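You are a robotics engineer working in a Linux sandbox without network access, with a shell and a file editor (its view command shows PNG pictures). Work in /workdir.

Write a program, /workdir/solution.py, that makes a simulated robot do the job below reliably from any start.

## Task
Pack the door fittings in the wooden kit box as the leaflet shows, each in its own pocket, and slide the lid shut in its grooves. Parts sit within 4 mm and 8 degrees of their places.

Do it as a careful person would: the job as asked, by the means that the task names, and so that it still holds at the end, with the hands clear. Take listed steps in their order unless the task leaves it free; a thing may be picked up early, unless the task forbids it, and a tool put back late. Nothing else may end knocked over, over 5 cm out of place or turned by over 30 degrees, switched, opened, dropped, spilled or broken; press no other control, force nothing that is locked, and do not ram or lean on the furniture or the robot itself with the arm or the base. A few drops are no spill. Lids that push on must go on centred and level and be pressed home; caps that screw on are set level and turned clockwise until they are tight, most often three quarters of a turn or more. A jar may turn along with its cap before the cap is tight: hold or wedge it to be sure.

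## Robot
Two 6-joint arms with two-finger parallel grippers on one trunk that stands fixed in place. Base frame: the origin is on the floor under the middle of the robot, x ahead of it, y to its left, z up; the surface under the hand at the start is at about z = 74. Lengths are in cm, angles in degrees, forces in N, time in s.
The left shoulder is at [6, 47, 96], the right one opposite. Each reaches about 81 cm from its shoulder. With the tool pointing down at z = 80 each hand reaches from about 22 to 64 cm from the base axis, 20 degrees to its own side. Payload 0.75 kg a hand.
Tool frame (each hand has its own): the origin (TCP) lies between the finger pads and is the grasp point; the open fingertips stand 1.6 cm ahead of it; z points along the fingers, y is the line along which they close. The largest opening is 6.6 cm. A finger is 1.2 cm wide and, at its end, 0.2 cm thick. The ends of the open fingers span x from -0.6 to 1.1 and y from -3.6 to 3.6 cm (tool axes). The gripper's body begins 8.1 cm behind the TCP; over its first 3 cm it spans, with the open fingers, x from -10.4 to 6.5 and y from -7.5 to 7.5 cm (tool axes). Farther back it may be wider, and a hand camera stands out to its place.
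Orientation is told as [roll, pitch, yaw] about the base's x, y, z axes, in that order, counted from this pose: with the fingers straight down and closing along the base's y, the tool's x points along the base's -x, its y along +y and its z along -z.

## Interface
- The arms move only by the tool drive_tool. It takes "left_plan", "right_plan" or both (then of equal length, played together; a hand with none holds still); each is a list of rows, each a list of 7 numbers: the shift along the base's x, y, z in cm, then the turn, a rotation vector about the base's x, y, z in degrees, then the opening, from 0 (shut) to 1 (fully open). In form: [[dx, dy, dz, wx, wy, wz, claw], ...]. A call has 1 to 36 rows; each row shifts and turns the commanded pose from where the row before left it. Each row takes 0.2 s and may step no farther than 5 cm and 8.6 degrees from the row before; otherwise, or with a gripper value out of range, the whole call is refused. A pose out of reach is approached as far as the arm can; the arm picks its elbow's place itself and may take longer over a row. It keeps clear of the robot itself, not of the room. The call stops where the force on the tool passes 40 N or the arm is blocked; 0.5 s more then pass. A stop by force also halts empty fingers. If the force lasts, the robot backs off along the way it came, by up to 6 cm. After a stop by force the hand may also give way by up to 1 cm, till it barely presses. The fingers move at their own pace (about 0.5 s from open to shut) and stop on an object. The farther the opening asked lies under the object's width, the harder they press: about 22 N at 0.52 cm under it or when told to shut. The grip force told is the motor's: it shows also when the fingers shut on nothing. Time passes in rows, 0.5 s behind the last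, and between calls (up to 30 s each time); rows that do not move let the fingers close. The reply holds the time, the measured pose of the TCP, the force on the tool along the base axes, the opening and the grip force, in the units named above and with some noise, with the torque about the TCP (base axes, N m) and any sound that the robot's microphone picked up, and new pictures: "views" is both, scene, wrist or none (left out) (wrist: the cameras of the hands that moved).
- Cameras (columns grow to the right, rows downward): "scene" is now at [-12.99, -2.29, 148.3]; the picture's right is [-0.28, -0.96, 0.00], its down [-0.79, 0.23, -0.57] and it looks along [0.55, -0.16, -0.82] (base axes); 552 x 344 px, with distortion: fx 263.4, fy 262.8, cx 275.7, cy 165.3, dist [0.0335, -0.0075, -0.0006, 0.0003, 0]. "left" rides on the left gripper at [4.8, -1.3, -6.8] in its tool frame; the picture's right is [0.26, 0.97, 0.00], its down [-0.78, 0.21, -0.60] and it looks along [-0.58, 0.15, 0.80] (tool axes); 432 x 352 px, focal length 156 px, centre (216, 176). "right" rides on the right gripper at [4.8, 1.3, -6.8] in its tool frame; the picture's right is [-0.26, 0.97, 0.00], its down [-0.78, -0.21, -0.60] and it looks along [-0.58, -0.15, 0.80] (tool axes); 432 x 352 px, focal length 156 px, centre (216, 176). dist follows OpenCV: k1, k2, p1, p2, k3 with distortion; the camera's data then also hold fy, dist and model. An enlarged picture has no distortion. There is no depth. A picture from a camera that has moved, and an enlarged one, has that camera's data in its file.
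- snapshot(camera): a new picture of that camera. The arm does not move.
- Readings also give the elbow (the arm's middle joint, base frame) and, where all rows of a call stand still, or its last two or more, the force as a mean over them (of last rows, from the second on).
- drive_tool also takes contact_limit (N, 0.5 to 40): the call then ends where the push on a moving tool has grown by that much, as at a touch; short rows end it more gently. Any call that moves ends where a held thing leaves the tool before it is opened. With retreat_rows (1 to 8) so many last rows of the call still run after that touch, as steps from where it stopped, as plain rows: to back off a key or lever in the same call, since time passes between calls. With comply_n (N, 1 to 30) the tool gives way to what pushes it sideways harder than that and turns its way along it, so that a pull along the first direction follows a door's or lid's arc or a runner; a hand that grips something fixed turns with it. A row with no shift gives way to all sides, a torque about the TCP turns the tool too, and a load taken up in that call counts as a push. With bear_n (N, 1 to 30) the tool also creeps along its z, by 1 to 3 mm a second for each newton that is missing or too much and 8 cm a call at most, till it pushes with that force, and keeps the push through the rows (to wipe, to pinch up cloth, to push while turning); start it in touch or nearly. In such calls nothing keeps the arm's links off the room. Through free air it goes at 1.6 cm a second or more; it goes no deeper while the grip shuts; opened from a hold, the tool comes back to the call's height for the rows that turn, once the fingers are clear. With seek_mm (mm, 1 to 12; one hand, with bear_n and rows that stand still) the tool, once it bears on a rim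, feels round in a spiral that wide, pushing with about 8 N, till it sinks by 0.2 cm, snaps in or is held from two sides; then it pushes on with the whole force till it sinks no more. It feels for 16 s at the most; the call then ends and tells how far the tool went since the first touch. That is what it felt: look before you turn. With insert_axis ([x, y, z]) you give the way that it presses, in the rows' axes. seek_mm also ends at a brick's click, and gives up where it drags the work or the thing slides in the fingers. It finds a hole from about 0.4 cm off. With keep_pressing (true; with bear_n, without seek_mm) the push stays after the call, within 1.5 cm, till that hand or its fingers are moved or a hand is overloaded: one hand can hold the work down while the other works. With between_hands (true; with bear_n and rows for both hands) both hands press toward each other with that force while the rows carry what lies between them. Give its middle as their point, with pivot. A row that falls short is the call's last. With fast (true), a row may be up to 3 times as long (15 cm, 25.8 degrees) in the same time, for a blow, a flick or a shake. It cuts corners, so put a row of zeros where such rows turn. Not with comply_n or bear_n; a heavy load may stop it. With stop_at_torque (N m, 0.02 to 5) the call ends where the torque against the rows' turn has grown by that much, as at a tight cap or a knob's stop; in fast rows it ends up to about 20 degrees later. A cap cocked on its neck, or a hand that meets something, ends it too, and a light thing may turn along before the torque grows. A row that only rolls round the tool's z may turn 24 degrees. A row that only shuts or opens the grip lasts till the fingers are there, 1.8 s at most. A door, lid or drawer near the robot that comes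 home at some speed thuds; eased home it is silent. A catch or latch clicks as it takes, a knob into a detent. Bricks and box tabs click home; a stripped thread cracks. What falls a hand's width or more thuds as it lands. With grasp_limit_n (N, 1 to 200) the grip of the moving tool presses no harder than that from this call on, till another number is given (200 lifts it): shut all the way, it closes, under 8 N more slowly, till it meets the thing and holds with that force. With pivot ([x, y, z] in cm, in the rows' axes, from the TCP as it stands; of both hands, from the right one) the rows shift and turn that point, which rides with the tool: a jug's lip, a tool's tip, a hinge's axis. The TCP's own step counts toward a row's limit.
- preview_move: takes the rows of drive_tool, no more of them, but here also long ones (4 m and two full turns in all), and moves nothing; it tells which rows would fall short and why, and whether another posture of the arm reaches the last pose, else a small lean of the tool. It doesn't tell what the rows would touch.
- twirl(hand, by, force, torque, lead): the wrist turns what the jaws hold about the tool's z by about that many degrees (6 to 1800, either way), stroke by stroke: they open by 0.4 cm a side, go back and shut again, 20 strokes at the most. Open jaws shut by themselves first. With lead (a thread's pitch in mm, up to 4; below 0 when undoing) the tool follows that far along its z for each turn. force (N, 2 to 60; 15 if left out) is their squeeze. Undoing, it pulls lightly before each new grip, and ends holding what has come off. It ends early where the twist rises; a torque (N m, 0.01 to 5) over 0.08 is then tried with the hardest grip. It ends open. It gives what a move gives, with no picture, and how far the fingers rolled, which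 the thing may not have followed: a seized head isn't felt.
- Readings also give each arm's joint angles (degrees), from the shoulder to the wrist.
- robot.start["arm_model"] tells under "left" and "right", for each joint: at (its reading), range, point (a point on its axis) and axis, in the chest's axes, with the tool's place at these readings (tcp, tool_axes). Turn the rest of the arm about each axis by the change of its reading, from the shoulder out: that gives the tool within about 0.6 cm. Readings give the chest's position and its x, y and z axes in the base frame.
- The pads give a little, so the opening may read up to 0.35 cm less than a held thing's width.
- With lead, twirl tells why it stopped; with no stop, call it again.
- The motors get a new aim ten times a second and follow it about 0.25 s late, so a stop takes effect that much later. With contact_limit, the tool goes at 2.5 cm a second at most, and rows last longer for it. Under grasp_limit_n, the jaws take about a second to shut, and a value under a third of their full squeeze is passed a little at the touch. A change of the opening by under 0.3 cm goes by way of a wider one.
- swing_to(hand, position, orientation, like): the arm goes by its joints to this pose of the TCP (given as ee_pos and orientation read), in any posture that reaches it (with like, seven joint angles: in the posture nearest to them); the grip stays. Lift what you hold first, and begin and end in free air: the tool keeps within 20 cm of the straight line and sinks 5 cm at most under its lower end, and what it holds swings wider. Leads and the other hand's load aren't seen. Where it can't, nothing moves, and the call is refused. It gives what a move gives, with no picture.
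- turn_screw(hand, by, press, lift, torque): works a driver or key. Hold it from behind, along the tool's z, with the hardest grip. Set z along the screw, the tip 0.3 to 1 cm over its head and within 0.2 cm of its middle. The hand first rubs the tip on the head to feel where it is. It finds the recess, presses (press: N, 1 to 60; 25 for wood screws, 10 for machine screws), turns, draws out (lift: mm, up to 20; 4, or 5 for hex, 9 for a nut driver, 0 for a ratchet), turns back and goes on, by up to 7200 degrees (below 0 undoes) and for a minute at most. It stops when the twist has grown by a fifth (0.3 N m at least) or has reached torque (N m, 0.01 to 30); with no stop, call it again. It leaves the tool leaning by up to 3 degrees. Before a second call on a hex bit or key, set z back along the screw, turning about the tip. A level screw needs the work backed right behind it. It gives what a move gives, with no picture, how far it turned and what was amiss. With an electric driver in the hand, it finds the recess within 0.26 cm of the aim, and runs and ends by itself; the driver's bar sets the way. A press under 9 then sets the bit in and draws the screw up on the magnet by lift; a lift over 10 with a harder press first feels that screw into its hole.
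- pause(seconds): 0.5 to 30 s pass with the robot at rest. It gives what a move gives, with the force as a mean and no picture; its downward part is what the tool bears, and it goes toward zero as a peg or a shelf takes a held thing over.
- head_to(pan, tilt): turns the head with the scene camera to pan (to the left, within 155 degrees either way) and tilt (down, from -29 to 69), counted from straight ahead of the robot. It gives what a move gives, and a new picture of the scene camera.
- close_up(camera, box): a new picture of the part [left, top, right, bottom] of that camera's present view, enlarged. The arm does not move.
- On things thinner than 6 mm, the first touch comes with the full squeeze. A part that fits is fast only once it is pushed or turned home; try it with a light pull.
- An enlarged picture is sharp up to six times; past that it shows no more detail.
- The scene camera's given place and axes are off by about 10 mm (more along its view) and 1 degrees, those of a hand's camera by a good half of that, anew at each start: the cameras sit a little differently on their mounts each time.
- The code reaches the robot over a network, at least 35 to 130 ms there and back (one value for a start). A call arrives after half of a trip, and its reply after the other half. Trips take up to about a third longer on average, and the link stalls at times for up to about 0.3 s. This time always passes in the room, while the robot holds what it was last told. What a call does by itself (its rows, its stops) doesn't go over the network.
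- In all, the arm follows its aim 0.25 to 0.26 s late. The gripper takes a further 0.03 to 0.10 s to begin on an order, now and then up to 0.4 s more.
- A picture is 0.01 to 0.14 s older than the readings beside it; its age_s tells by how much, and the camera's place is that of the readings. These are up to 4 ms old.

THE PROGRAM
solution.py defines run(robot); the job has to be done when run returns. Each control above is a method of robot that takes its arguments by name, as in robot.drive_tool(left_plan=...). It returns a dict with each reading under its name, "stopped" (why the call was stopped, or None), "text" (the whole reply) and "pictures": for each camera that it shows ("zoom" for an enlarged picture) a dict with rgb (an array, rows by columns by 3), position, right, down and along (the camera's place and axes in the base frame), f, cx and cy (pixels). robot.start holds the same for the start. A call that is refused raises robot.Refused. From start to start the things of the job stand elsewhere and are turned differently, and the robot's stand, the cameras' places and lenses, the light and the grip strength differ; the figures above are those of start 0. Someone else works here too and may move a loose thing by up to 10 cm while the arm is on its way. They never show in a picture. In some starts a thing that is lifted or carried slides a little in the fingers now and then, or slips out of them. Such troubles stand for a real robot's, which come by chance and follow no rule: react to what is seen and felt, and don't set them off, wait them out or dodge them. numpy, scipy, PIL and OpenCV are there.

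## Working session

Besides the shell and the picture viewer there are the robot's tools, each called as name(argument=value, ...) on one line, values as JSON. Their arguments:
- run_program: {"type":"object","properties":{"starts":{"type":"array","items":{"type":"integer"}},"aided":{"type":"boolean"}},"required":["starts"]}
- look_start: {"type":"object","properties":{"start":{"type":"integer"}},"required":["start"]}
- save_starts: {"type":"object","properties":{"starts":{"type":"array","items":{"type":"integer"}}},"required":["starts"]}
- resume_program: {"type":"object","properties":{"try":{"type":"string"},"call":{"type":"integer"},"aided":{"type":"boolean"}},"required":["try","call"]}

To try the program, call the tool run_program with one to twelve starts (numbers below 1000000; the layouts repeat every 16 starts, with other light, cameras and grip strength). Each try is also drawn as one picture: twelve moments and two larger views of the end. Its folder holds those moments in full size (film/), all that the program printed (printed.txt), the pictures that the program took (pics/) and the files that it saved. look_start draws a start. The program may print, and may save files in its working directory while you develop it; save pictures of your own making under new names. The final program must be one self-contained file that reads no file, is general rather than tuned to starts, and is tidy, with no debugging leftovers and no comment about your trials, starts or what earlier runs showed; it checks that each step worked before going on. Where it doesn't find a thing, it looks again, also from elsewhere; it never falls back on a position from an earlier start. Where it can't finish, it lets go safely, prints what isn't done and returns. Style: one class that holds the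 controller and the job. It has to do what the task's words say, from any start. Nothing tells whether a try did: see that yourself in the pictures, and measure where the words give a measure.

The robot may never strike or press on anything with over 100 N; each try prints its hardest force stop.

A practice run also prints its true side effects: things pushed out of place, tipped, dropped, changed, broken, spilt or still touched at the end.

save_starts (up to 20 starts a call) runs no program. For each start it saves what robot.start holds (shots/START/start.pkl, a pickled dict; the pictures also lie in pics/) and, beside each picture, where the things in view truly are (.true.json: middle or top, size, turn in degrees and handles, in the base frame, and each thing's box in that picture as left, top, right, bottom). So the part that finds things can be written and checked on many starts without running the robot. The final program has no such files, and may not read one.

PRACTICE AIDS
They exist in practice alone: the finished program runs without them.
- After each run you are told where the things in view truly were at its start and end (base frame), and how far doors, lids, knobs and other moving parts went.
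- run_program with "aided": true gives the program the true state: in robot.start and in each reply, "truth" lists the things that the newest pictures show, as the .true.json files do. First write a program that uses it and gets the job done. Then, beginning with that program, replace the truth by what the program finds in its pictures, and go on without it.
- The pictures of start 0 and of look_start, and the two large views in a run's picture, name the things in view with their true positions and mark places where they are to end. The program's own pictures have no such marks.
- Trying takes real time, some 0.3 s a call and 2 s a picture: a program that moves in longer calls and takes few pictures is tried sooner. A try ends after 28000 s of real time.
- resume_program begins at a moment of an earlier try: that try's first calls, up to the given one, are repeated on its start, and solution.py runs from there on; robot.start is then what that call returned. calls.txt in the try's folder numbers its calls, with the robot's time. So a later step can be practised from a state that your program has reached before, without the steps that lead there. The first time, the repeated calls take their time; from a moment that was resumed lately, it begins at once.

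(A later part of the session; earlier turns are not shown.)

```bash
cd /workdir && cat src/j_handling.py
```

```text
    def calibrate(self):
        """Shows the box and the lid to all cameras, the hands' from several sides, to learn the robot's errors."""
        self.things, self.scene_error = [], np.eye(4)
        overview = self.survey(parts=False)
        rough = {thing: thing.pose for thing in (self.box, self.lid)}
        calibration = Calibration(self.arms, list(rough))
        for arm in self.arms:
            bearing, good = heading(self.lid.place - arm.shoulder), 0
            for ahead, aside, z, turn, lean in ((0, 10, 94, 0, 10), (6, 10, 89, 35, 15), (2, 12, 88, -55, 0),
                                                (4, 10, 87, -125, -10), (-3, 12, 86, 115, 10),
                                                (6, 6, 88, 5, 32), (2, 8, 85, 45, -15)):
                goal = frame((self.lid.place[0] + ahead, aside * arm.sign, z),
                             tool_axes(bearing + arm.sign * turn, lean))
                self.travel(arm, arm.drawn_in(self.aloft(arm, goal)), opening=6.6, look=True)
                view, doubt = self.look(arm), (1.0, 0.7, 0.5, 0.3)[min(good, 3)]
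                for thing in rough:
                    spread = spread_about(arm.pose, thing.pose, doubt * np.repeat([1.2, 2.5], 3))
                    fit = Fit([view], thing.kind.shape, thing.pose, spread, self.backdrop(arm, thing))
                    if fit.share > 0.6 and fit.found > 100:
                        calibration.add(arm, thing, fit)
                        good += 1
                if good:
                    calibration.solve()
            if good < 5:
                raise Trouble(f'the {arm.side} camera does not find the box and the lid')
            view = View(view.picture, arm.camera)
            close = self.look_closer(arm, view, arm.pose[:3, 3], 2)
            fit = Fit([view, close], fingers_shape(arm.opening), arm.pose,
                      spread_about(arm.pose, arm.pose, (0.1, 0.1, 0.15, 0.5, 0.5, 1.0)))
            if fit.share > 0.5:
                calibration.add_fingers(arm, fit)
                calibration.solve()
            self.park(arm)
        rough = {thing: pose for thing, pose in rough.items() if calibration.sights_of(thing) > 2}
        self.align(overview, rough.items())
        for thing in rough:
            self.check_unmoved(thing)
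        self.survey()

    # ------------------------------------------------------------ planning

    def ground(self, thing, middle, half=20.0):
        """The heights round a place, leaving one thing out."""
        others = [other for other in self.things if other is not thing and norm(other.place - middle) < half + 25]
        return Ground(others, self.clutter, middle, half)

    def site(self, thing, poses, grip=None, fussy=1.0, half=20.0):
        """What it would cost to hold a thing at these poses: with any grip, or with one arm's present one."""
        kind, poses = thing.kind, np.array(poses)
        ground = self.ground(thing, poses[:, :3, 3].mean(0), half)
        if grip is None:
            return Site(self.arms, poses[:, None] @ kind.turns, kind.grips, kind.widths, ground, fussy)
        return Site([grip], poses[:, None] @ kind.turns, inv(grip.held)[None], np.array([grip.opening]), ground, fussy)

    def elbow_room(self, ignored, barred=()):
        """A chart of the distances from the barred areas and from all things but the ignored ones."""
        taken = np.uint8(self.clutter.values > TABLE_Z + 1)
        for outline in [thing.corners for thing in self.things if thing not in ignored] + list(barred):
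            cells = np.round((outline[:, 1::-1] - self.clutter.low[::-1]) / self.clutter.cell).astype(np.int32)
            cv2.fillConvexPoly(taken, cv2.convexHull(cells), 1)
        return self.clutter.with_values(self.clutter.cell * ndimage.distance_transform_edt(taken == 0))

    def inland(self):
        """A chart of the distances from the table's edge."""
        return self.table.with_values(self.table.cell * ndimage.distance_transform_edt(self.table.values))

    def free_spots(self, thing, room):
        """Spots with room for a part, near either arm or between the two: first roomy ones, then tight ones."""
        spots = room.spots()
        enough = (room.values > min(thing.kind.radius + 1.2, 3.0)) & (spots[..., 1] > -50)
        spots, cramp = spots[enough], np.maximum(6.5 - room.values[enough], 0)
        left, right = (norm(spots - arm.shoulder[:2]) for arm in self.arms)
        chosen = []
        for weight in (2.5, 0.5):
            for reach in (np.abs(left - 45), np.abs(right - 45), np.maximum(left, right),
                          np.maximum(left - 6, right + 6), np.maximum(left + 6, right - 6), left):
                demerit = (reach + weight * cramp + 0.1 * norm(spots - thing.place[:2])
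                           + sum(1000 * (norm(spots - spot) < 3.5) for spot in chosen))
                if len(spots) and demerit.min() < 500:
                    chosen.append(spots[demerit.argmin()])
        return chosen

    def stages(self, thing, barred=(), grip=None):
        """Places on the table where a part can be put down."""
        kind, sites = thing.kind, []
        room = self.table.with_values(np.minimum(self.elbow_room([thing], barred).values, self.inland().values))
        present = max(kind.rests, key=lambda rest: ((rest @ kind.turns)[:, 2, :3] @ thing.pose[2, :3]).max())
        rests = [kind.rests[0]] + ([] if present is kind.rests[0] else [present])
        for x, y in self.free_spots(thing, room):
            poses = [flat(x, y, TABLE_Z, yaw) @ rest for rest in rests
                     for yaw in range(0, 360, 360 if kind.axis == 2 and rest[2, 2] == 1 else 30)]
            poses = [pose for pose in poses if room.at(carry(pose, kind.shape.corners)).min() > 1.0]
            if poses:
                sites.append(self.site(thing, poses, grip))
        return sites

    def plan(self, thing, end, stages=()):
        """The best move. As a last resort the jaws come down askew, and turn the part as they shut."""
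        kind, ground = thing.kind, self.ground(thing, thing.place)
        for skew in (0,) if kind.axis == 2 or not stages else (0, 15, -15, 30, -30):
            poses = nudged(thing.pose, np.r_[np.zeros(5), skew]) @ kind.turns
            start = Site(self.arms, poses[None], kind.grips, kind.widths + abs(skew) / 12, ground, 1.0, self.shunned)
            move = Move(self.arms, kind, start, end, stages)
            move.cost += abs(skew) / 3
            if skew == 0 or move.cost < best.cost:
                best = move
            if best.cost < 20:
                break
        return best

    # ------------------------------------------------------------ handling

    def rested(self, kind, seen):
        """The pose of a thing as it must lie on the table, from one seen with a camera's small errors."""
        for rest in kind.rests:
            for up in (rest @ kind.turns)[:, 2, :3]:
                upright, height = seen[:3, :3] @ up, seen[2, 3] - TABLE_Z - rest[2, 3]
                if angle_between(upright, UP) < 3 and abs(height) < (0.45 if kind.small else 1.0):
                    return frame((*seen[:2, 3], TABLE_Z + rest[2, 3]),
                                 rot(np.degrees(np.cross(upright, UP))) @ seen[:3, :3])
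        return seen

    @staticmethod
    def match(view, kind, guess, spreads, others, lead=0.08):
        """Fits a thing near a guess. A fit with a wider spread is believed only where it has a clear lead."""
        best = None
        for spread in spreads:
            fit = Fit([view], kind.shape, guess, spread, others)
            if best is None or (fit.share > best.share + lead and fit.found > 0.8 * best.found):
                best = fit
            if best.share > 0.93 - lead:
                break
        return best

    def slot_of(self, thing):
        """The pose of a screw in the slot of the screw rest in which it seems to lie, if there is one."""
        for rack in self.things:
            if rack.kind is RACK and thing.kind is SCREW:
                for slot in (rack.pose @ frame((x, -0.15, 2.0)) for x in RACK_SPOTS):
                    if norm(slot[:3, 3] - thing.place) < 1.5 and abs(slot[:3, 1] @ thing.pose[:3, 1]) > 0.97:
                        return slot
        return None

    def sight(self, arm, thing, wide, doubt=1.0, closely=True):
        """Finds a thing in the hand camera's view near where it is thought to be. Returns the pose seen."""
        kind, slot = thing.kind, self.slot_of(thing)
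        closely &= kind.small
        view = self.look_closer(arm, wide, thing.place, 2.2 if kind is SCREW else 3) if closely else wide
        turn = 0.01 if len(kind.yaws(thing.pose, 15)) == 1 else 5 if kind.small else 1
        raised = kind.small and thing.corners[:, 2].min() > TABLE_Z + 0.3
        tilts = (2.5, 10) if raised else (0.5, 4) if kind is LID else (0.5,)
        guesses, fits = [thing.pose], []
        if slot is not None:
            guesses, tilts, turn, doubt = [slot], (0.5,), 2, 0.4
        elif closely and kind in (SCREW, STOP):
            back = thing.pose[:3, 0] * (kind is STOP)
            guesses.append(nudged(thing.pose, np.r_[-back, 180 * (thing.pose[:3, 2] if kind is STOP else UP)]))
        for guess in guesses:
            spreads = [spread_about(frame(thing.place), guess,
                                    (0.5 * doubt, 0.5 * doubt, 0.17 + 0.01 * tilt * max(kind.radius, 4),
                                     tilt, tilt, turn * doubt)) for tilt in tilts]
            fits.append(self.match(view, kind, guess, spreads, self.backdrop(arm, thing), 0.08 if kind.small else 0.2))
        fit = max(fits, key=lambda fit: fit.share * (fit.found >= 25)
                  + (3 * fit.redness(kind.shape.pieces[-1]) if kind is STOP else 0))
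        if fit.share < (0.4 if kind.small else 0.55) or fit.found < 25:
            raise Trouble(f'the {kind.name} is not where it was')
        seen = kind.levelled(fit.pose)
        thing.pose = self.rested(kind, seen)
        return seen

    @contextlib.contextmanager
    def or_missing(self, thing):
        """If the steps within fail, the thing has to be looked for anew."""
        try:
            yield
        except Trouble:
            self.refuted.append((thing.kind, thing.place))
            self.miss(thing, thing.place)
            raise

    def miss(self, thing, place):
        self.things = [other for other in self.things if other is not thing]
        self.missed.append((thing.kind, place))

    def sight_neighbours(self, arm, thing, wide):
        """Corrects the poses of the loose things that the fingers will come near."""
        for other in sorted(self.things, key=lambda other: other.kind.small):
            if (other is not thing and other.seat is None and thing.kind.small and other.kind not in (BOX, LID)
                    and norm(other.place - thing.place) < other.kind.radius + 5.5):
                with contextlib.suppress(Trouble):
                    self.sight(arm, other, wide, closely=False)

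    def lookout(self, arm, thing, tool):
        """The pose above a grip, or a little aside, from which the open hand sees a thing without touching anything."""
        ground = self.ground(None, thing.place)
        ways = np.c_[np.vstack([(0, 0), circle(0, 0, 1.4, 8), circle(0, 0, 2.8, 8)]), np.zeros(17)]
        ways[:, 2] = [max(ground.lift(carry(tool, hand_at(6.6)) + way) + 1.2, 4.0) for way in ways]
        return arm.drawn_in(shifted(tool, ways[(ways[:, 2] + 3 * norm(ways[:, :2])).argmin()]))

    def examine(self, arm, thing, tool):
        """Looks at a thing and its neighbours from above a pose of the tool. Returns the pose seen."""
        self.park(self.other(arm))
        self.travel(arm, self.lookout(arm, thing, tool), opening=6.6, look=True)
        wide = self.look(arm)
        self.sight_neighbours(arm, thing, wide)
        with self.or_missing(thing):
            return self.sight(arm, thing, wide)

    def take(self, thing, end, stages=()):
        """Looks at a thing from close by and grips it so that it can go on to the end. Returns the move."""
        move, seen, arm = self.plan(thing, end, stages), None, None
        for _ in range(4):
            if not np.isfinite(move.cost):
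                self.stuck = thing
                raise Trouble(f'there is no way to grip the {thing.kind.name}')
            tool = move.start @ move.grip
            if arm is move.arm and norm(gap(tool, arm.pose)[3:]) < 32 and norm(gap(tool, arm.pose)[:2]) < 4:
                break
            arm = move.arm
            seen = self.examine(arm, thing, tool)
            move = self.plan(thing, end, stages)
        else:
            raise Trouble(f'no steady view of the {thing.kind.name}')
        seen = seen @ inv(thing.pose) @ move.start
        self.shunned.append(move.start @ move.grip)
        with self.or_missing(thing):
            self.grip(arm, thing, seen, move)
        self.shunned.pop()
        return move

    def grip(self, arm, thing, seen, move):
        """Lowers the hand round a thing at the pose seen and shuts it."""
        tool = seen @ move.grip
        spare = move.opening - move.width
        way = seen[:3, 2] / seen[2, 2] if thing.kind is LID else UP
        above = shifted(tool, way * (arm.pose[2, 3] - tool[2, 3]))
        path = np.vstack([self.line(arm, above, 2.0), self.line(arm, tool, 1.5, above)])
        self.follow(arm, path, opening=move.opening)
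        self.settle(arm, tool, (0.3, 0.3 * spare, 0.17))
        if arm.pose[2, 3] > tool[2, 3] + 0.45:
            raise Trouble(f'the fingers do not get round the {thing.kind.name}')
        self.set_opening(arm, 0)
        if not -0.45 < arm.opening - move.width < 0.3:
            raise Trouble(f'the fingers missed the {thing.kind.name}')
        planned = inv(move.grip)
        arm.load, arm.width = thing, arm.opening
        arm.held = nudged(planned, gap(inv(arm.pose) @ seen, planned) * [1, 0, 1, 0, 1, 0])

    def check_grip(self, arm, wide):
        """Measures how the part lies in the fingers."""
        thing = arm.load
        thing.pose, pinch = arm.pose @ arm.held, arm.pose @ frame(PINCH)
        zoom = 1.6 if thing.kind is SCREW else 2.5
        view = wide if thing.kind is LID else self.look_closer(arm, wide, thing.place, zoom)
        spreads = [spread_about(pinch, thing.pose, sizes)
                   for sizes in ((0.06, 0.02, 0.06, 0.3, 1.2, 0.4), (0.5, 0.05, 0.5, 1, 12, 2))]
        fit = self.match(view, thing.kind, thing.pose, spreads, self.backdrop(arm, thing))
        if fit.share > 0.42 and fit.found > 25:
            thing.pose, arm.held = fit.pose, inv(arm.pose) @ fit.pose

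    def let_go(self, arm, look=False):
        """Opens the jaws a little and lifts the hand clear of what it held. For a look they then open wide."""
        thing, arm.load = arm.load, None
        thing.pose = arm.pose @ arm.held
        self.set_opening(arm, arm.opening + SLACK + 0.15)
        self.rise(arm)
        if look:
            arm.claw = 1.0
            self.send(arm, np.array([arm.aim] * 2), look=True)

    def rise(self, arm):
        """Lifts the hand straight up, if need be in a second go."""
        try:
            self.follow(arm, self.line(arm, self.aloft(arm, arm.pose)))
        except Trouble:
            self.follow(arm, self.line(arm, self.aloft(arm, arm.pose)))

    def set_down(self, arm, goal):
        """Carries the load to a pose on the table and leaves it there."""
        thing = arm.load
        self.travel(arm, self.aloft(arm, goal @ inv(arm.held)), look=True)
        self.check_grip(arm, self.look(arm))
        tool = goal @ inv(arm.held)
        self.follow(arm, self.line(arm, shifted(tool, UP * (-0.25 if thing.kind.small else 0.2)), 2.0), free=False)
        if thing.kind.small and arm.pose[2, 3] > tool[2, 3] + 0.1 and arm.force[2] < 13:
            self.follow(arm, self.line(arm, shifted(tool, -0.5 * UP), 1.0), free=False)
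        self.let_go(arm)
        thing.pose = self.rested(thing.kind, thing.pose)

    def move_aside(self, thing, barred=()):
        """Puts a part down elsewhere on the table, outside the barred areas."""
        ends = self.stages(thing, barred)
        if not ends:
            raise Trouble(f'there is no room for the {thing.kind.name}')
        move = self.take(thing, min(ends, key=lambda end: self.plan(thing, end).cost + 2 * end.costs.min()))
        self.set_down(move.arm, move.goal)

    @staticmethod
    def touches(thing):
        """Points at which a fingertip can take hold of a part, each with the side that it lies on.

        One is on top. A screw's shank is round, so the tip does better beside it.
        """
        own = Ground([thing], Chart((0, 0), (1, 1), 1, 0), thing.place, 5)
        points = [thing.place + along * thing.pose[:3, 1] for along in ((0, -2, 2) if thing.kind is SCREW else (0,))]
        sides = [thing.pose[:3, 0], -thing.pose[:3, 0]] if thing.kind is SCREW else []
        return ([(np.r_[point[:2], own.grown[2][own.cells(point)]], np.zeros(3)) for point in points]
                + [(point + 0.75 * side + 0.25 * UP, side) for point in points for side in sides])

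    def plan_drag(self, arm, thing):
        """The tool's pose with its tip at a part, and the motion with which it can draw the part into the open.

        An arm at full stretch has to right its hand as it draws in.
        """
        ground, corners, bearing = self.ground(thing, thing.place), thing.corners, heading(thing.place - arm.shoulder)
        postures = [tool_axes(bearing + turn, lean) for turn in range(0, 360, 15)
                    for lean in (-43, -34, -18, 0, 18, 34, 43, 48, 52, 54, 56)]
        tools, sides = map(np.array, zip(*[(frame(point - axes @ (PINCH + 0.2 * UP), axes), side)
                                           for point, side in self.touches(thing) for axes in postures]))
        motions, demerits = [np.eye(4)], []
        for way in np.c_[np.vstack([circle(0, 0, length, 12) for length in (2.5, 4.5)]), np.zeros(24)]:
            heights = ground.grown[1][ground.cells(corners + np.multiply.outer((0.25, 0.5, 0.75, 1), way)[:, None])]
            demerit = (100 * np.maximum(heights - corners[:, 2].min() - 0.3, 0).mean()
                       + min(self.site(thing, [shifted(thing.pose, way)], half=18).costs.min(), 25)
                       + 0.5 * norm(thing.place + way - arm.shoulder)
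                       + 100 * (self.inland().at(thing.place + way) < thing.kind.radius + 1)
                       + np.where(sides @ way > 0, np.inf, 8 * sides @ unit(way)))
            for righting in (0, 10):
                motions.append(frame(thing.place + way, rot(righting * rot((0, 0, bearing)) @ Y)) @ frame(-thing.place))
                demerits.append(demerit + 0.2 * righting)
        costs = Site([arm], np.array(motions)[:, None], tools, np.full(len(tools), -SLACK), ground).costs[0]
        costs = costs[0] + costs[1:] + demerits
        if not np.isfinite(costs.min()):
            raise Trouble(f'there is no way to touch the {thing.kind.name}')
        motion, tool = np.unravel_index(costs.argmin(), costs.shape)
        return tools[tool], motions[1 + motion]

    def drag(self, arm, thing):
        """Draws a part a little way with the fingertips."""
        with self.or_missing(thing):
            tool, motion = self.plan_drag(arm, thing)
        self.travel(arm, self.lookout(arm, thing, tool), opening=0.0)
        self.follow(arm, self.line(arm, shifted(tool, 0.3 * UP), 1.5))
        self.settle(arm, shifted(tool, 0.3 * UP), (0.15, 0.15, 0.2))
        down = shifted(tool, -0.3 * UP)
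        self.miss(thing, carry(motion, thing.place))
        self.follow(arm, np.vstack([self.line(arm, down, 0.6), self.line(arm, motion @ down, 0.6, down)]), free=False)
        self.rise(arm)

    def free_up(self, thing):
        """Takes a close look at a part that cannot be gripped. Then takes a neighbour away, or draws the part out."""
        arm = min(self.arms, key=lambda arm: norm(thing.place - arm.shoulder))
        way = (thing.place - arm.shoulder)[:2]
        self.examine(arm, thing, frame(thing.place, tool_axes(heading(way), np.clip(2.5 * (norm(way) - 54), 0, 40))))
        thing.snags += 1
        if thing.snags == 1 and np.isfinite(self.site(thing, [thing.pose]).costs.min()):
            return None
        loose = [other for other in self.things if other is not thing and other.kind.small and other.seat is None]
        for distance, other in sorted(((norm(thing.corners[:, None] - other.corners).min(), other) for other in loose),
                                      key=lambda pair: pair[0]):
            if distance < 3 and np.isfinite(self.site(other, [other.pose]).costs.min()):
                return self.move_aside(other, [thing.place + block(-6, 6, -6, 6, 0, 1)])
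        return self.drag(arm, thing)

    def free_hand(self, arm):
        """After a mishap: puts down what the hand still holds, and lifts it clear."""
        thing = arm.load
        if thing is not None:
            thing.pose = arm.pose @ arm.held
            aside, depth, rise = self.nose() if thing.kind is LID else np.zeros(3)
            if thing.kind is BOX or thing.seat is not None and (depth > 10 or arm.opening < 0.5 * arm.width):
                return self.let_go(arm)
        if thing is not None and arm.opening < 0.5 * arm.width:
            arm.load = None
            self.miss(thing, arm.pose[:3, 3])
        elif thing is not None:
            within = abs(aside) < 1.5 and 0 < depth < 11 and rise < 2
            clear = shifted(arm.pose, -(depth + 1) * self.box.pose[:3, 1] * within)
            self.follow(arm, np.vstack([self.line(arm, clear, 1.2),
                                        self.line(arm, self.aloft(arm, clear), start=clear)]))
            thing.pose, thing.seat, thing.snags = arm.pose @ arm.held, None, thing.snags + 1
            sites = (self.stages(thing, grip=arm) if thing.kind.small else
                     [self.site(thing, [self.lid_spot(self.box.corners)], arm, half=32)])
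            if not sites:
                raise Trouble(f'there is no room for the {thing.kind.name}')
            site = min(sites, key=lambda site: site.costs.min())
            self.set_down(arm, site.pose(0, site.costs[0, :, 0].argmin(), 0))
        elif arm.claw == 0:
            self.set_opening(arm, arm.opening + SLACK)
        self.rise(arm)

    def recover(self):
        """Frees the hands and takes stock anew, first where something has gone missing."""
        for arm in self.arms:
            self.free_hand(arm)
        stuck, self.stuck = self.stuck, None
        if stuck in self.things and stuck.kind.small:
            self.free_up(stuck)
        while self.missed:
            kind, place = self.missed.pop()
            if kind.small:
                self.search(kind, [place])
        self.survey(any_way_up=True)
        self.upset = False

    def persist(self, step, *details):
        """Does a step, and after each mishap recovers and does it again. Tells whether it was done."""
        for _ in range(min(8, self.MOST_MISHAPS - len(self.mishaps))):
            try:
                if self.upset:
                    self.recover()
                step(*details)
                return True
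            except self.setbacks as trouble:
                print(f'Setback: {trouble}')
                self.mishaps.append(str(trouble))
                self.upset = True
        return False
```

```bash
cd /workdir && cat src/c_things.py
```

```text
BOX_TOP, LEDGE, FOAM_TOP, FLOOR = 6.86, 5.57, 2.0, 0.67
LID_HOME = 17.9
SPACER_SPOTS = [(-11.2 + 4.6 * i, 5.5) for i in range(4)]
DISC_SPOTS = [(1.2, -5.3), (6.3, -5.3)]
SCREW_SPOTS = [-11.8 + 2.8 * i for i in range(4)]
RACK_SPOTS = [-5.14 + 3.43 * i for i in range(4)]
PINCH = np.array([0.35, 0.0, 1.35])
SLACK = 0.6


def box_shape():
    """The box about the middle of its base: x along it, y towards its back wall."""
    pockets = [(circle(x, y, 1.36), FLOOR) for x, y in SPACER_SPOTS]
    pockets += [(circle(x, y, 1.76), 1.26) for x, y in DISC_SPOTS]
    pockets += [(circle(10.0, 5.3, 1.61), FLOOR), (rectangle(10.04, 12.56, -7.46, -2.94), FLOOR),
                (rectangle(-13.6, -1.63, -4.58, -1.83), 0.88)]
    stop = np.array([[-1.86, -1.26], [1.86, -1.26], [1.86, -0.78], [2.88, -0.78],
                     [2.88, 0.78], [1.86, 0.78], [1.86, 1.26], [-1.86, 1.26]])
    pockets += [(stop + [2.2, 0.2], FLOOR), (stop * [-1, 1] + [10.4, 0.2], FLOOR)]
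    for x in SCREW_SPOTS:
        pockets += [(rectangle(x - 0.515, x + 0.515, -1.83, 0.38), 1.54),
                    (rectangle(x - 0.515, x + 0.515, -6.74, -4.58), 1.54),
                    (rectangle(x - 0.88, x + 0.88, -7.54, -6.74), 1.1)]
    walls = [block(-14, 14, 8.5, 9.4, 0, BOX_TOP), block(-14, 14, -9.4, -8.5, 0, LEDGE)]
    for side in (1, -1):
        walls += [block(14 * side, 15 * side, -9.4, 9.4, 0, LEDGE),
                  block(14.55 * side, 15 * side, -9.4, 9.4, LEDGE, BOX_TOP),
                  block(14 * side, 14.55 * side, -6.6, 9.4, LEDGE, BOX_TOP)]
    return Shape([Solid(wall, 'wood') for wall in walls] + [Foam(14, 8.5, FOAM_TOP, FLOOR, pockets)], 0.3)


def lid_shape():
    corner = np.array([[14.45, 8.42], [13.97, 8.9]])
    board = np.vstack([corner, corner[::-1] * [-1, 1], -corner, -corner[::-1] * [-1, 1]])
    return Shape([Solid(prism(board, 0, 0.6), 'wood'), Solid(block(-4.9, 4.9, -0.8, 0.8, 0.6, 2.4), 'walnut')], 0.3)


def rack_shape():
    """The screw rest: two bars with a slot for each screw, its head towards -y."""
    blocks = [(-7.3, 7.3, -4.85, 4.8, 0, 0.6), (-7.3, 7.3, -4.85, -4.05, 0.6, 2), (-7.3, 7.3, -4.05, -3.25, 0.6, 1.1),
              (-7.3, 7.3, -3.25, -1.2, 0.6, 1.54), (-7.3, 7.3, 1.8, 3.87, 0.6, 1.54), (-7.3, 7.3, 3.87, 4.8, 0.6, 2)]
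    for half, y0, y1, floor in ((0.88, -4.05, -3.25, 1.1), (0.515, -3.25, -1.2, 1.54), (0.515, 1.8, 3.87, 1.54)):
        ribs = np.r_[-7.3, np.add.outer(RACK_SPOTS, (-half, half)).ravel(), 7.3].reshape(-1, 2)
        blocks += [(x0, x1, y0, y1, floor, 2) for x0, x1 in ribs]
    return Shape([Solid(block(*sizes), 'wood') for sizes in blocks], 0.25)


def screw_shape():
    pieces = [turned([(-3.8, 0.82), (-3.22, 0.82)], 6), turned([(-3.22, 0.445), (-0.5, 0.445)], 12, 15),
              turned([(-0.5, 0.4), (3.08, 0.4), (3.8, 0.03)], 12, 15)]
    return Shape([Solid(piece[:, [0, 2, 1]], 'black') for piece in pieces], 0.15)


def guide_shape():
    fin = np.vstack([block(-0.29, 0.29, -2.16, 2.16, -1.3, 1.6), block(-0.19, 0.19, -2.06, 2.06, -1.3, 1.7)])
    pieces = [Solid(block(-1.2, 1.2, -2.2, 2.2, -1.7, -1.3), 'metal'), Solid(fin, 'metal')]
    holes = [Solid(prism(circle(0.78 * side, 1.2 * side, 0.225, 16), -1.7, -1.295), 'hole') for side in (1, -1)]
    return Shape(pieces + holes, 0.15, shiny=True)


def disc_shape():
    return Shape([Solid(turned([(-0.9, 1.6), (-0.78, 1.705), (0.78, 1.705), (0.9, 1.61)], 32), 'white'),
                  Solid(turned([(-0.905, 0.296), (0.905, 0.296)], 12), 'black')], 0.15)


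def stop_shape():
    body = [bevelled(-2.3, 1.29, y0, y1, -1.8, top, 0.065)
            for y0, y1, top in ((-1.2, 1.2, -0.18), (-1.2, -0.37, 1.8), (0.37, 1.2, 1.8))]
    bumper = turned([(1.29, 0.705), (2.0, 0.705), (2.3, 0.51)], 16)[:, [2, 0, 1]] - 0.9 * UP
    return Shape([Solid(piece, 'black') for piece in body] + [Solid(bumper, 'red')], 0.15)


def wax_shape():
    return Shape([Solid(turned([(-2.3, 1.4), (-2.14, 1.55), (0.5, 1.55), (1.0, 1.05)], 32), 'yellow'),
                  Solid(turned([(1.0, 1.052), (2.21, 1.052), (2.3, 0.96)], 24), 'black')], 0.15)


def spacer_shape():
    return Shape([Solid(turned([(-1.9, 1.19), (-1.79, 1.303), (1.79, 1.303), (1.9, 1.19)], 24), 'black'),
                  Solid(turned([(-1.905, 0.548), (1.905, 0.548)], 16), 'hole')], 0.15)


def finger_section(z):
    """The corners of a finger's cut at a place along the tool; y counts outward from the gap."""
    x0, x1, outer = (np.interp(z, (-8, -5, -2, 1.49), values) for values in (
        (-3.0, -2.54, -1.43, -0.14), (2.7, 2.14, 1.51, 0.84), (3.0, 2.96, 1.76, 0.18)))
    return np.c_[rectangle(x0, x1, 0.104 * (1.5 - z), outer), np.full(4, z)]


def fingers_shape(opening):
    ring = circle(1.43, -5.14, 1.4, 12)
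    knuckle = np.vstack([np.c_[ring[:, 0], np.full(12, y), ring[:, 1]] for y in (0.6, 2.7)] + [finger_section(-8)])
    blades = [np.vstack([finger_section(z) for z in ends]) for ends in ((1.49, -2), (-2, -5))]

    def pair(corners, look):
        return [Solid((corners + [0, opening / 2, 0]) * [1, side, 1], look) for side in (1, -1)]

    return Shape(pair(blades[0], 'finger') + pair(blades[1], 'finger'), 0.12, bare=pair(knuckle, 'unknown'))


def hand_points():
    """Points on the shut hand's lower skin, and the way that each goes for a centimetre of opening."""
    cuts = [finger_section(z) for z in (1.49, 1.0, 0.4, -0.3, -1.1, -2, -3, -4, -5, -6.4)]
    finger = np.vstack(cuts + [(cut[2:3] + cut[3:]) / 2 for cut in cuts])
    body = []
    for x0, x1, half, z in ((-3.8, 3.8, 8.0, -7.5), (4.0, 7.0, 2.8, -6.2), (-10.9, -4.5, 2.8, -7.5),
                            (-10.9, 4.5, 2.8, -12.5), (-3.8, 3.8, 8.0, -11.5)):
        rim = np.c_[rectangle(x0, x1, -half, half), np.full(4, z)]
        body += [rim, dotted(zip(rim, np.roll(rim, 1, 0)), 1.0 if z > -10 else 3.0)[0]]
    points = np.vstack([finger, finger * [1, -1, 1]] + body)
    ways = np.zeros_like(points)
    ways[:2 * len(finger), 1] = np.repeat([0.5, -0.5], len(finger))
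    return points, ways


HAND_POINTS, HAND_WAYS = hand_points()
HAND_BULK = Shape([Solid(block(*sizes), 'unknown') for sizes in (
    (-4, 4, -8, 8, -13, -7), (-11.5, 7.5, -3.5, 3.5, -14, -5), (-4.5, 4.5, -4.5, 4.5, -24, -13))], 9.0)
FOREARM_BULK = Shape([Solid(block(-32, 3, -4, 4, -4, 4), 'unknown')], 9.0)
PLATFORM_EDGE, PLATFORM_TOP = 17.2, 83.5
PLATFORM = Shape([Solid(block(-10, PLATFORM_EDGE + 2.1, -61.5, 61.5, 77.3, PLATFORM_TOP), 'unknown')], 9.0)


def hand_at(openings):
    return HAND_POINTS + np.multiply.outer(openings, HAND_WAYS)


class Kind:
    """A sort of thing: its shape, how it may be gripped, how it can lie, and the turns that leave it as it was.

    A pinch is a point, the line along which the fingers close there, the width, and a cost.
    The first rest is the usual one.
    """

    def __init__(self, name, shape, pinches=(), rests=((0, 0, 0),), turns=((0, 0, 0),), axis=None):
        self.name, self.shape, self.axis = name, shape, axis
        self.turns = np.array([frame(axes=rot(turn)) for turn in turns])
        if axis == 2:
            self.turns = np.array([flat(0, 0, 0, yaw) @ turn for turn in self.turns for yaw in range(0, 360, 15)])
        self.rests = [frame(-UP * (shape.corners @ rot(rest)[2]).min(), rot(rest)) for rest in rests]
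        self.radius = norm(shape.corners[:, :2]).max()
        self.small = self.radius < 5
        grips = [(self.grip(point, line * side, swing), width, cost)
                 for point, line, width, cost in pinches for side in ((1,) if axis == 2 else (1, -1))
                 for swing in (range(-180, 180, 10) if len(rests) > 1 else range(-60, 61, 10))]
        if axis == 1:
            grips = [(shifted(grip, -grip[:3, 2] * sunk), width, cost + 4 * sunk) for grip, width, cost in grips
                     if (sunk := self.sunk(grip, width)) < 0.5]
        grips = [grip for grip in grips if not self.fouls(*grip[:2])]
        self.grips, self.widths, self.costs = (np.array([grip[k] for grip in grips]) for k in range(3))

    @staticmethod
    def grip(point, line, swing):
        """The tool's pose in the thing's frame when it pinches a point."""
        along = rot(line * swing) @ unit(line * line[2] - UP)
        axes = np.c_[np.cross(line, along), line, along]
        return frame(point - axes @ PINCH, axes)

    def sunk(self, grip, width):
        """How far a grip must draw back for the fingertips just to touch the table."""
        tool = self.rests[0] @ grip
        return max((carry(tool, hand_at(width + SLACK))[:, 2].min() + 0.17) / tool[2, 2], 0)

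    def fouls(self, grip, width):
        points = carry(grip, hand_at(width + 0.2))
        return any(piece.holds(points, 0.03).any() for piece in self.shape.pieces if isinstance(piece, Solid))

    def yaws(self, pose, step):
        """The turns about the upright, a step apart, that make the thing look different from its present pose."""
        if self.axis == 2:
            return range(0, 1 if abs(pose[2, 2]) > 0.98 else 180 if len(self.turns) > 24 else 360, step)
        return range(0, 360 // len(self.turns) if pose[2, 2] > 0.98 else 360, step)

    def levelled(self, pose):
        """The same pose, spun about the thing's own round axis till its x lies level."""
        if self.axis is None or abs(pose[2, self.axis]) > 0.98:
            return pose
        axis = pose[:3, self.axis]
        x = unit(np.cross(axis, UP))
        return frame(pose[:3, 3], np.c_[x, axis, np.cross(x, axis)] if self.axis == 1 else
                     np.c_[x, np.cross(axis, x), axis])


X, Y = np.eye(3)[:2]
HALF_TURN = ((0, 0, 0), (0, 0, 180))
FLIP = ((0, 0, 0), (180, 0, 0))
ON_SIDE = ((0, 0, 0), (90, 0, 0))
BOX = Kind('box', box_shape(), [((x, y, z - 1.5), Y, 0.9, abs(x)) for x in (-1.5, 0, 1.5)
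                                for y, z in ((-8.95, LEDGE), (8.95, BOX_TOP))])
LID = Kind('lid', lid_shape(), [((0, 0, 1.2), Y, 1.6, 0)], turns=HALF_TURN)
RACK = Kind('screw rest', rack_shape())
SCREW = Kind('coach screw', screw_shape(), axis=1, rests=((-2.2, 0, 0),), pinches=[
    (rot((0, roll, 0)) @ (0, y, -0.25), rot((0, roll, 0)) @ X, 0.85, 0.8 * abs(y - 0.4))
    for y in (-2.1, -1.2, -0.3, 0.4, 1.3, 2.2) for roll in (-35, -28, -20, -10, 0, 10, 20, 28, 35)])
GUIDE = Kind('floor guide', guide_shape(), turns=HALF_TURN, rests=((0, 0, 0), (0, 107, 0)),
             pinches=[((0, 0, 0.5), X, 0.5, 0), ((0, 0, 1.0), X, 0.5, 0.5), ((0, 0, 0.6), Y, 4.4, 2.0)])
DISC = Kind('anti-jump disc', disc_shape(), [((0, 0, 0.3), X, 3.4, 0)], ON_SIDE, FLIP, axis=2)
STOP = Kind('track stop', stop_shape(), rests=((0, 0, 0), (90, 0, 0), (-90, 0, 0), (0, -90, 0), (180, 0, 0)),
            pinches=[((-0.5, 0, 0.2), Y, 2.4, 0), ((-0.5, 0.75, 0.8), X, 3.6, 2.0), ((-0.5, -0.75, 0.8), X, 3.6, 2.0)])
WAX = Kind('wax pot', wax_shape(), [((0, 0, -0.2), X, 3.1, 0), ((0, 0, 1.55), X, 2.14, 1.0)],
           ON_SIDE + ((180, 0, 0),), axis=2)
SPACER = Kind('wall spacer', spacer_shape(), [((0, 0, 0.2), X, 2.6, 0), ((0, 0, 0.9), X, 2.6, 0.5)],
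              ON_SIDE, FLIP, axis=2)

# The seats of the parts in the box, in the order of the leaflet.
SEATS = ([(SCREW, flat(x, -3.64, 2.0, 0)) for x in SCREW_SPOTS]
         + [(GUIDE, flat(11.3, -5.2, 2.35, 0))] + [(DISC, flat(x, y, 2.13, 0)) for x, y in DISC_SPOTS]
         + [(STOP, flat(2.7, 0.2, 2.45, 0)), (STOP, flat(9.9, 0.2, 2.45, 180))]
         + [(WAX, flat(10.0, 5.3, 2.95, 0))] + [(SPACER, flat(x, y, 2.55, 0)) for x, y in SPACER_SPOTS])
LARGE, SMALL = (LID, BOX, RACK), (WAX, DISC, STOP, SPACER, SCREW, GUIDE)


class Thing:
    """A thing on the table. What is packed has a seat, its pose in the box. Snags are mishaps in the hand."""

    def __init__(self, kind, pose):
        self.kind, self.pose, self.seat, self.snags = kind, pose, None, 0

    @property
    def place(self):
        return self.pose[:3, 3]

    @property
    def corners(self):
        return carry(self.pose, self.kind.shape.corners)
```

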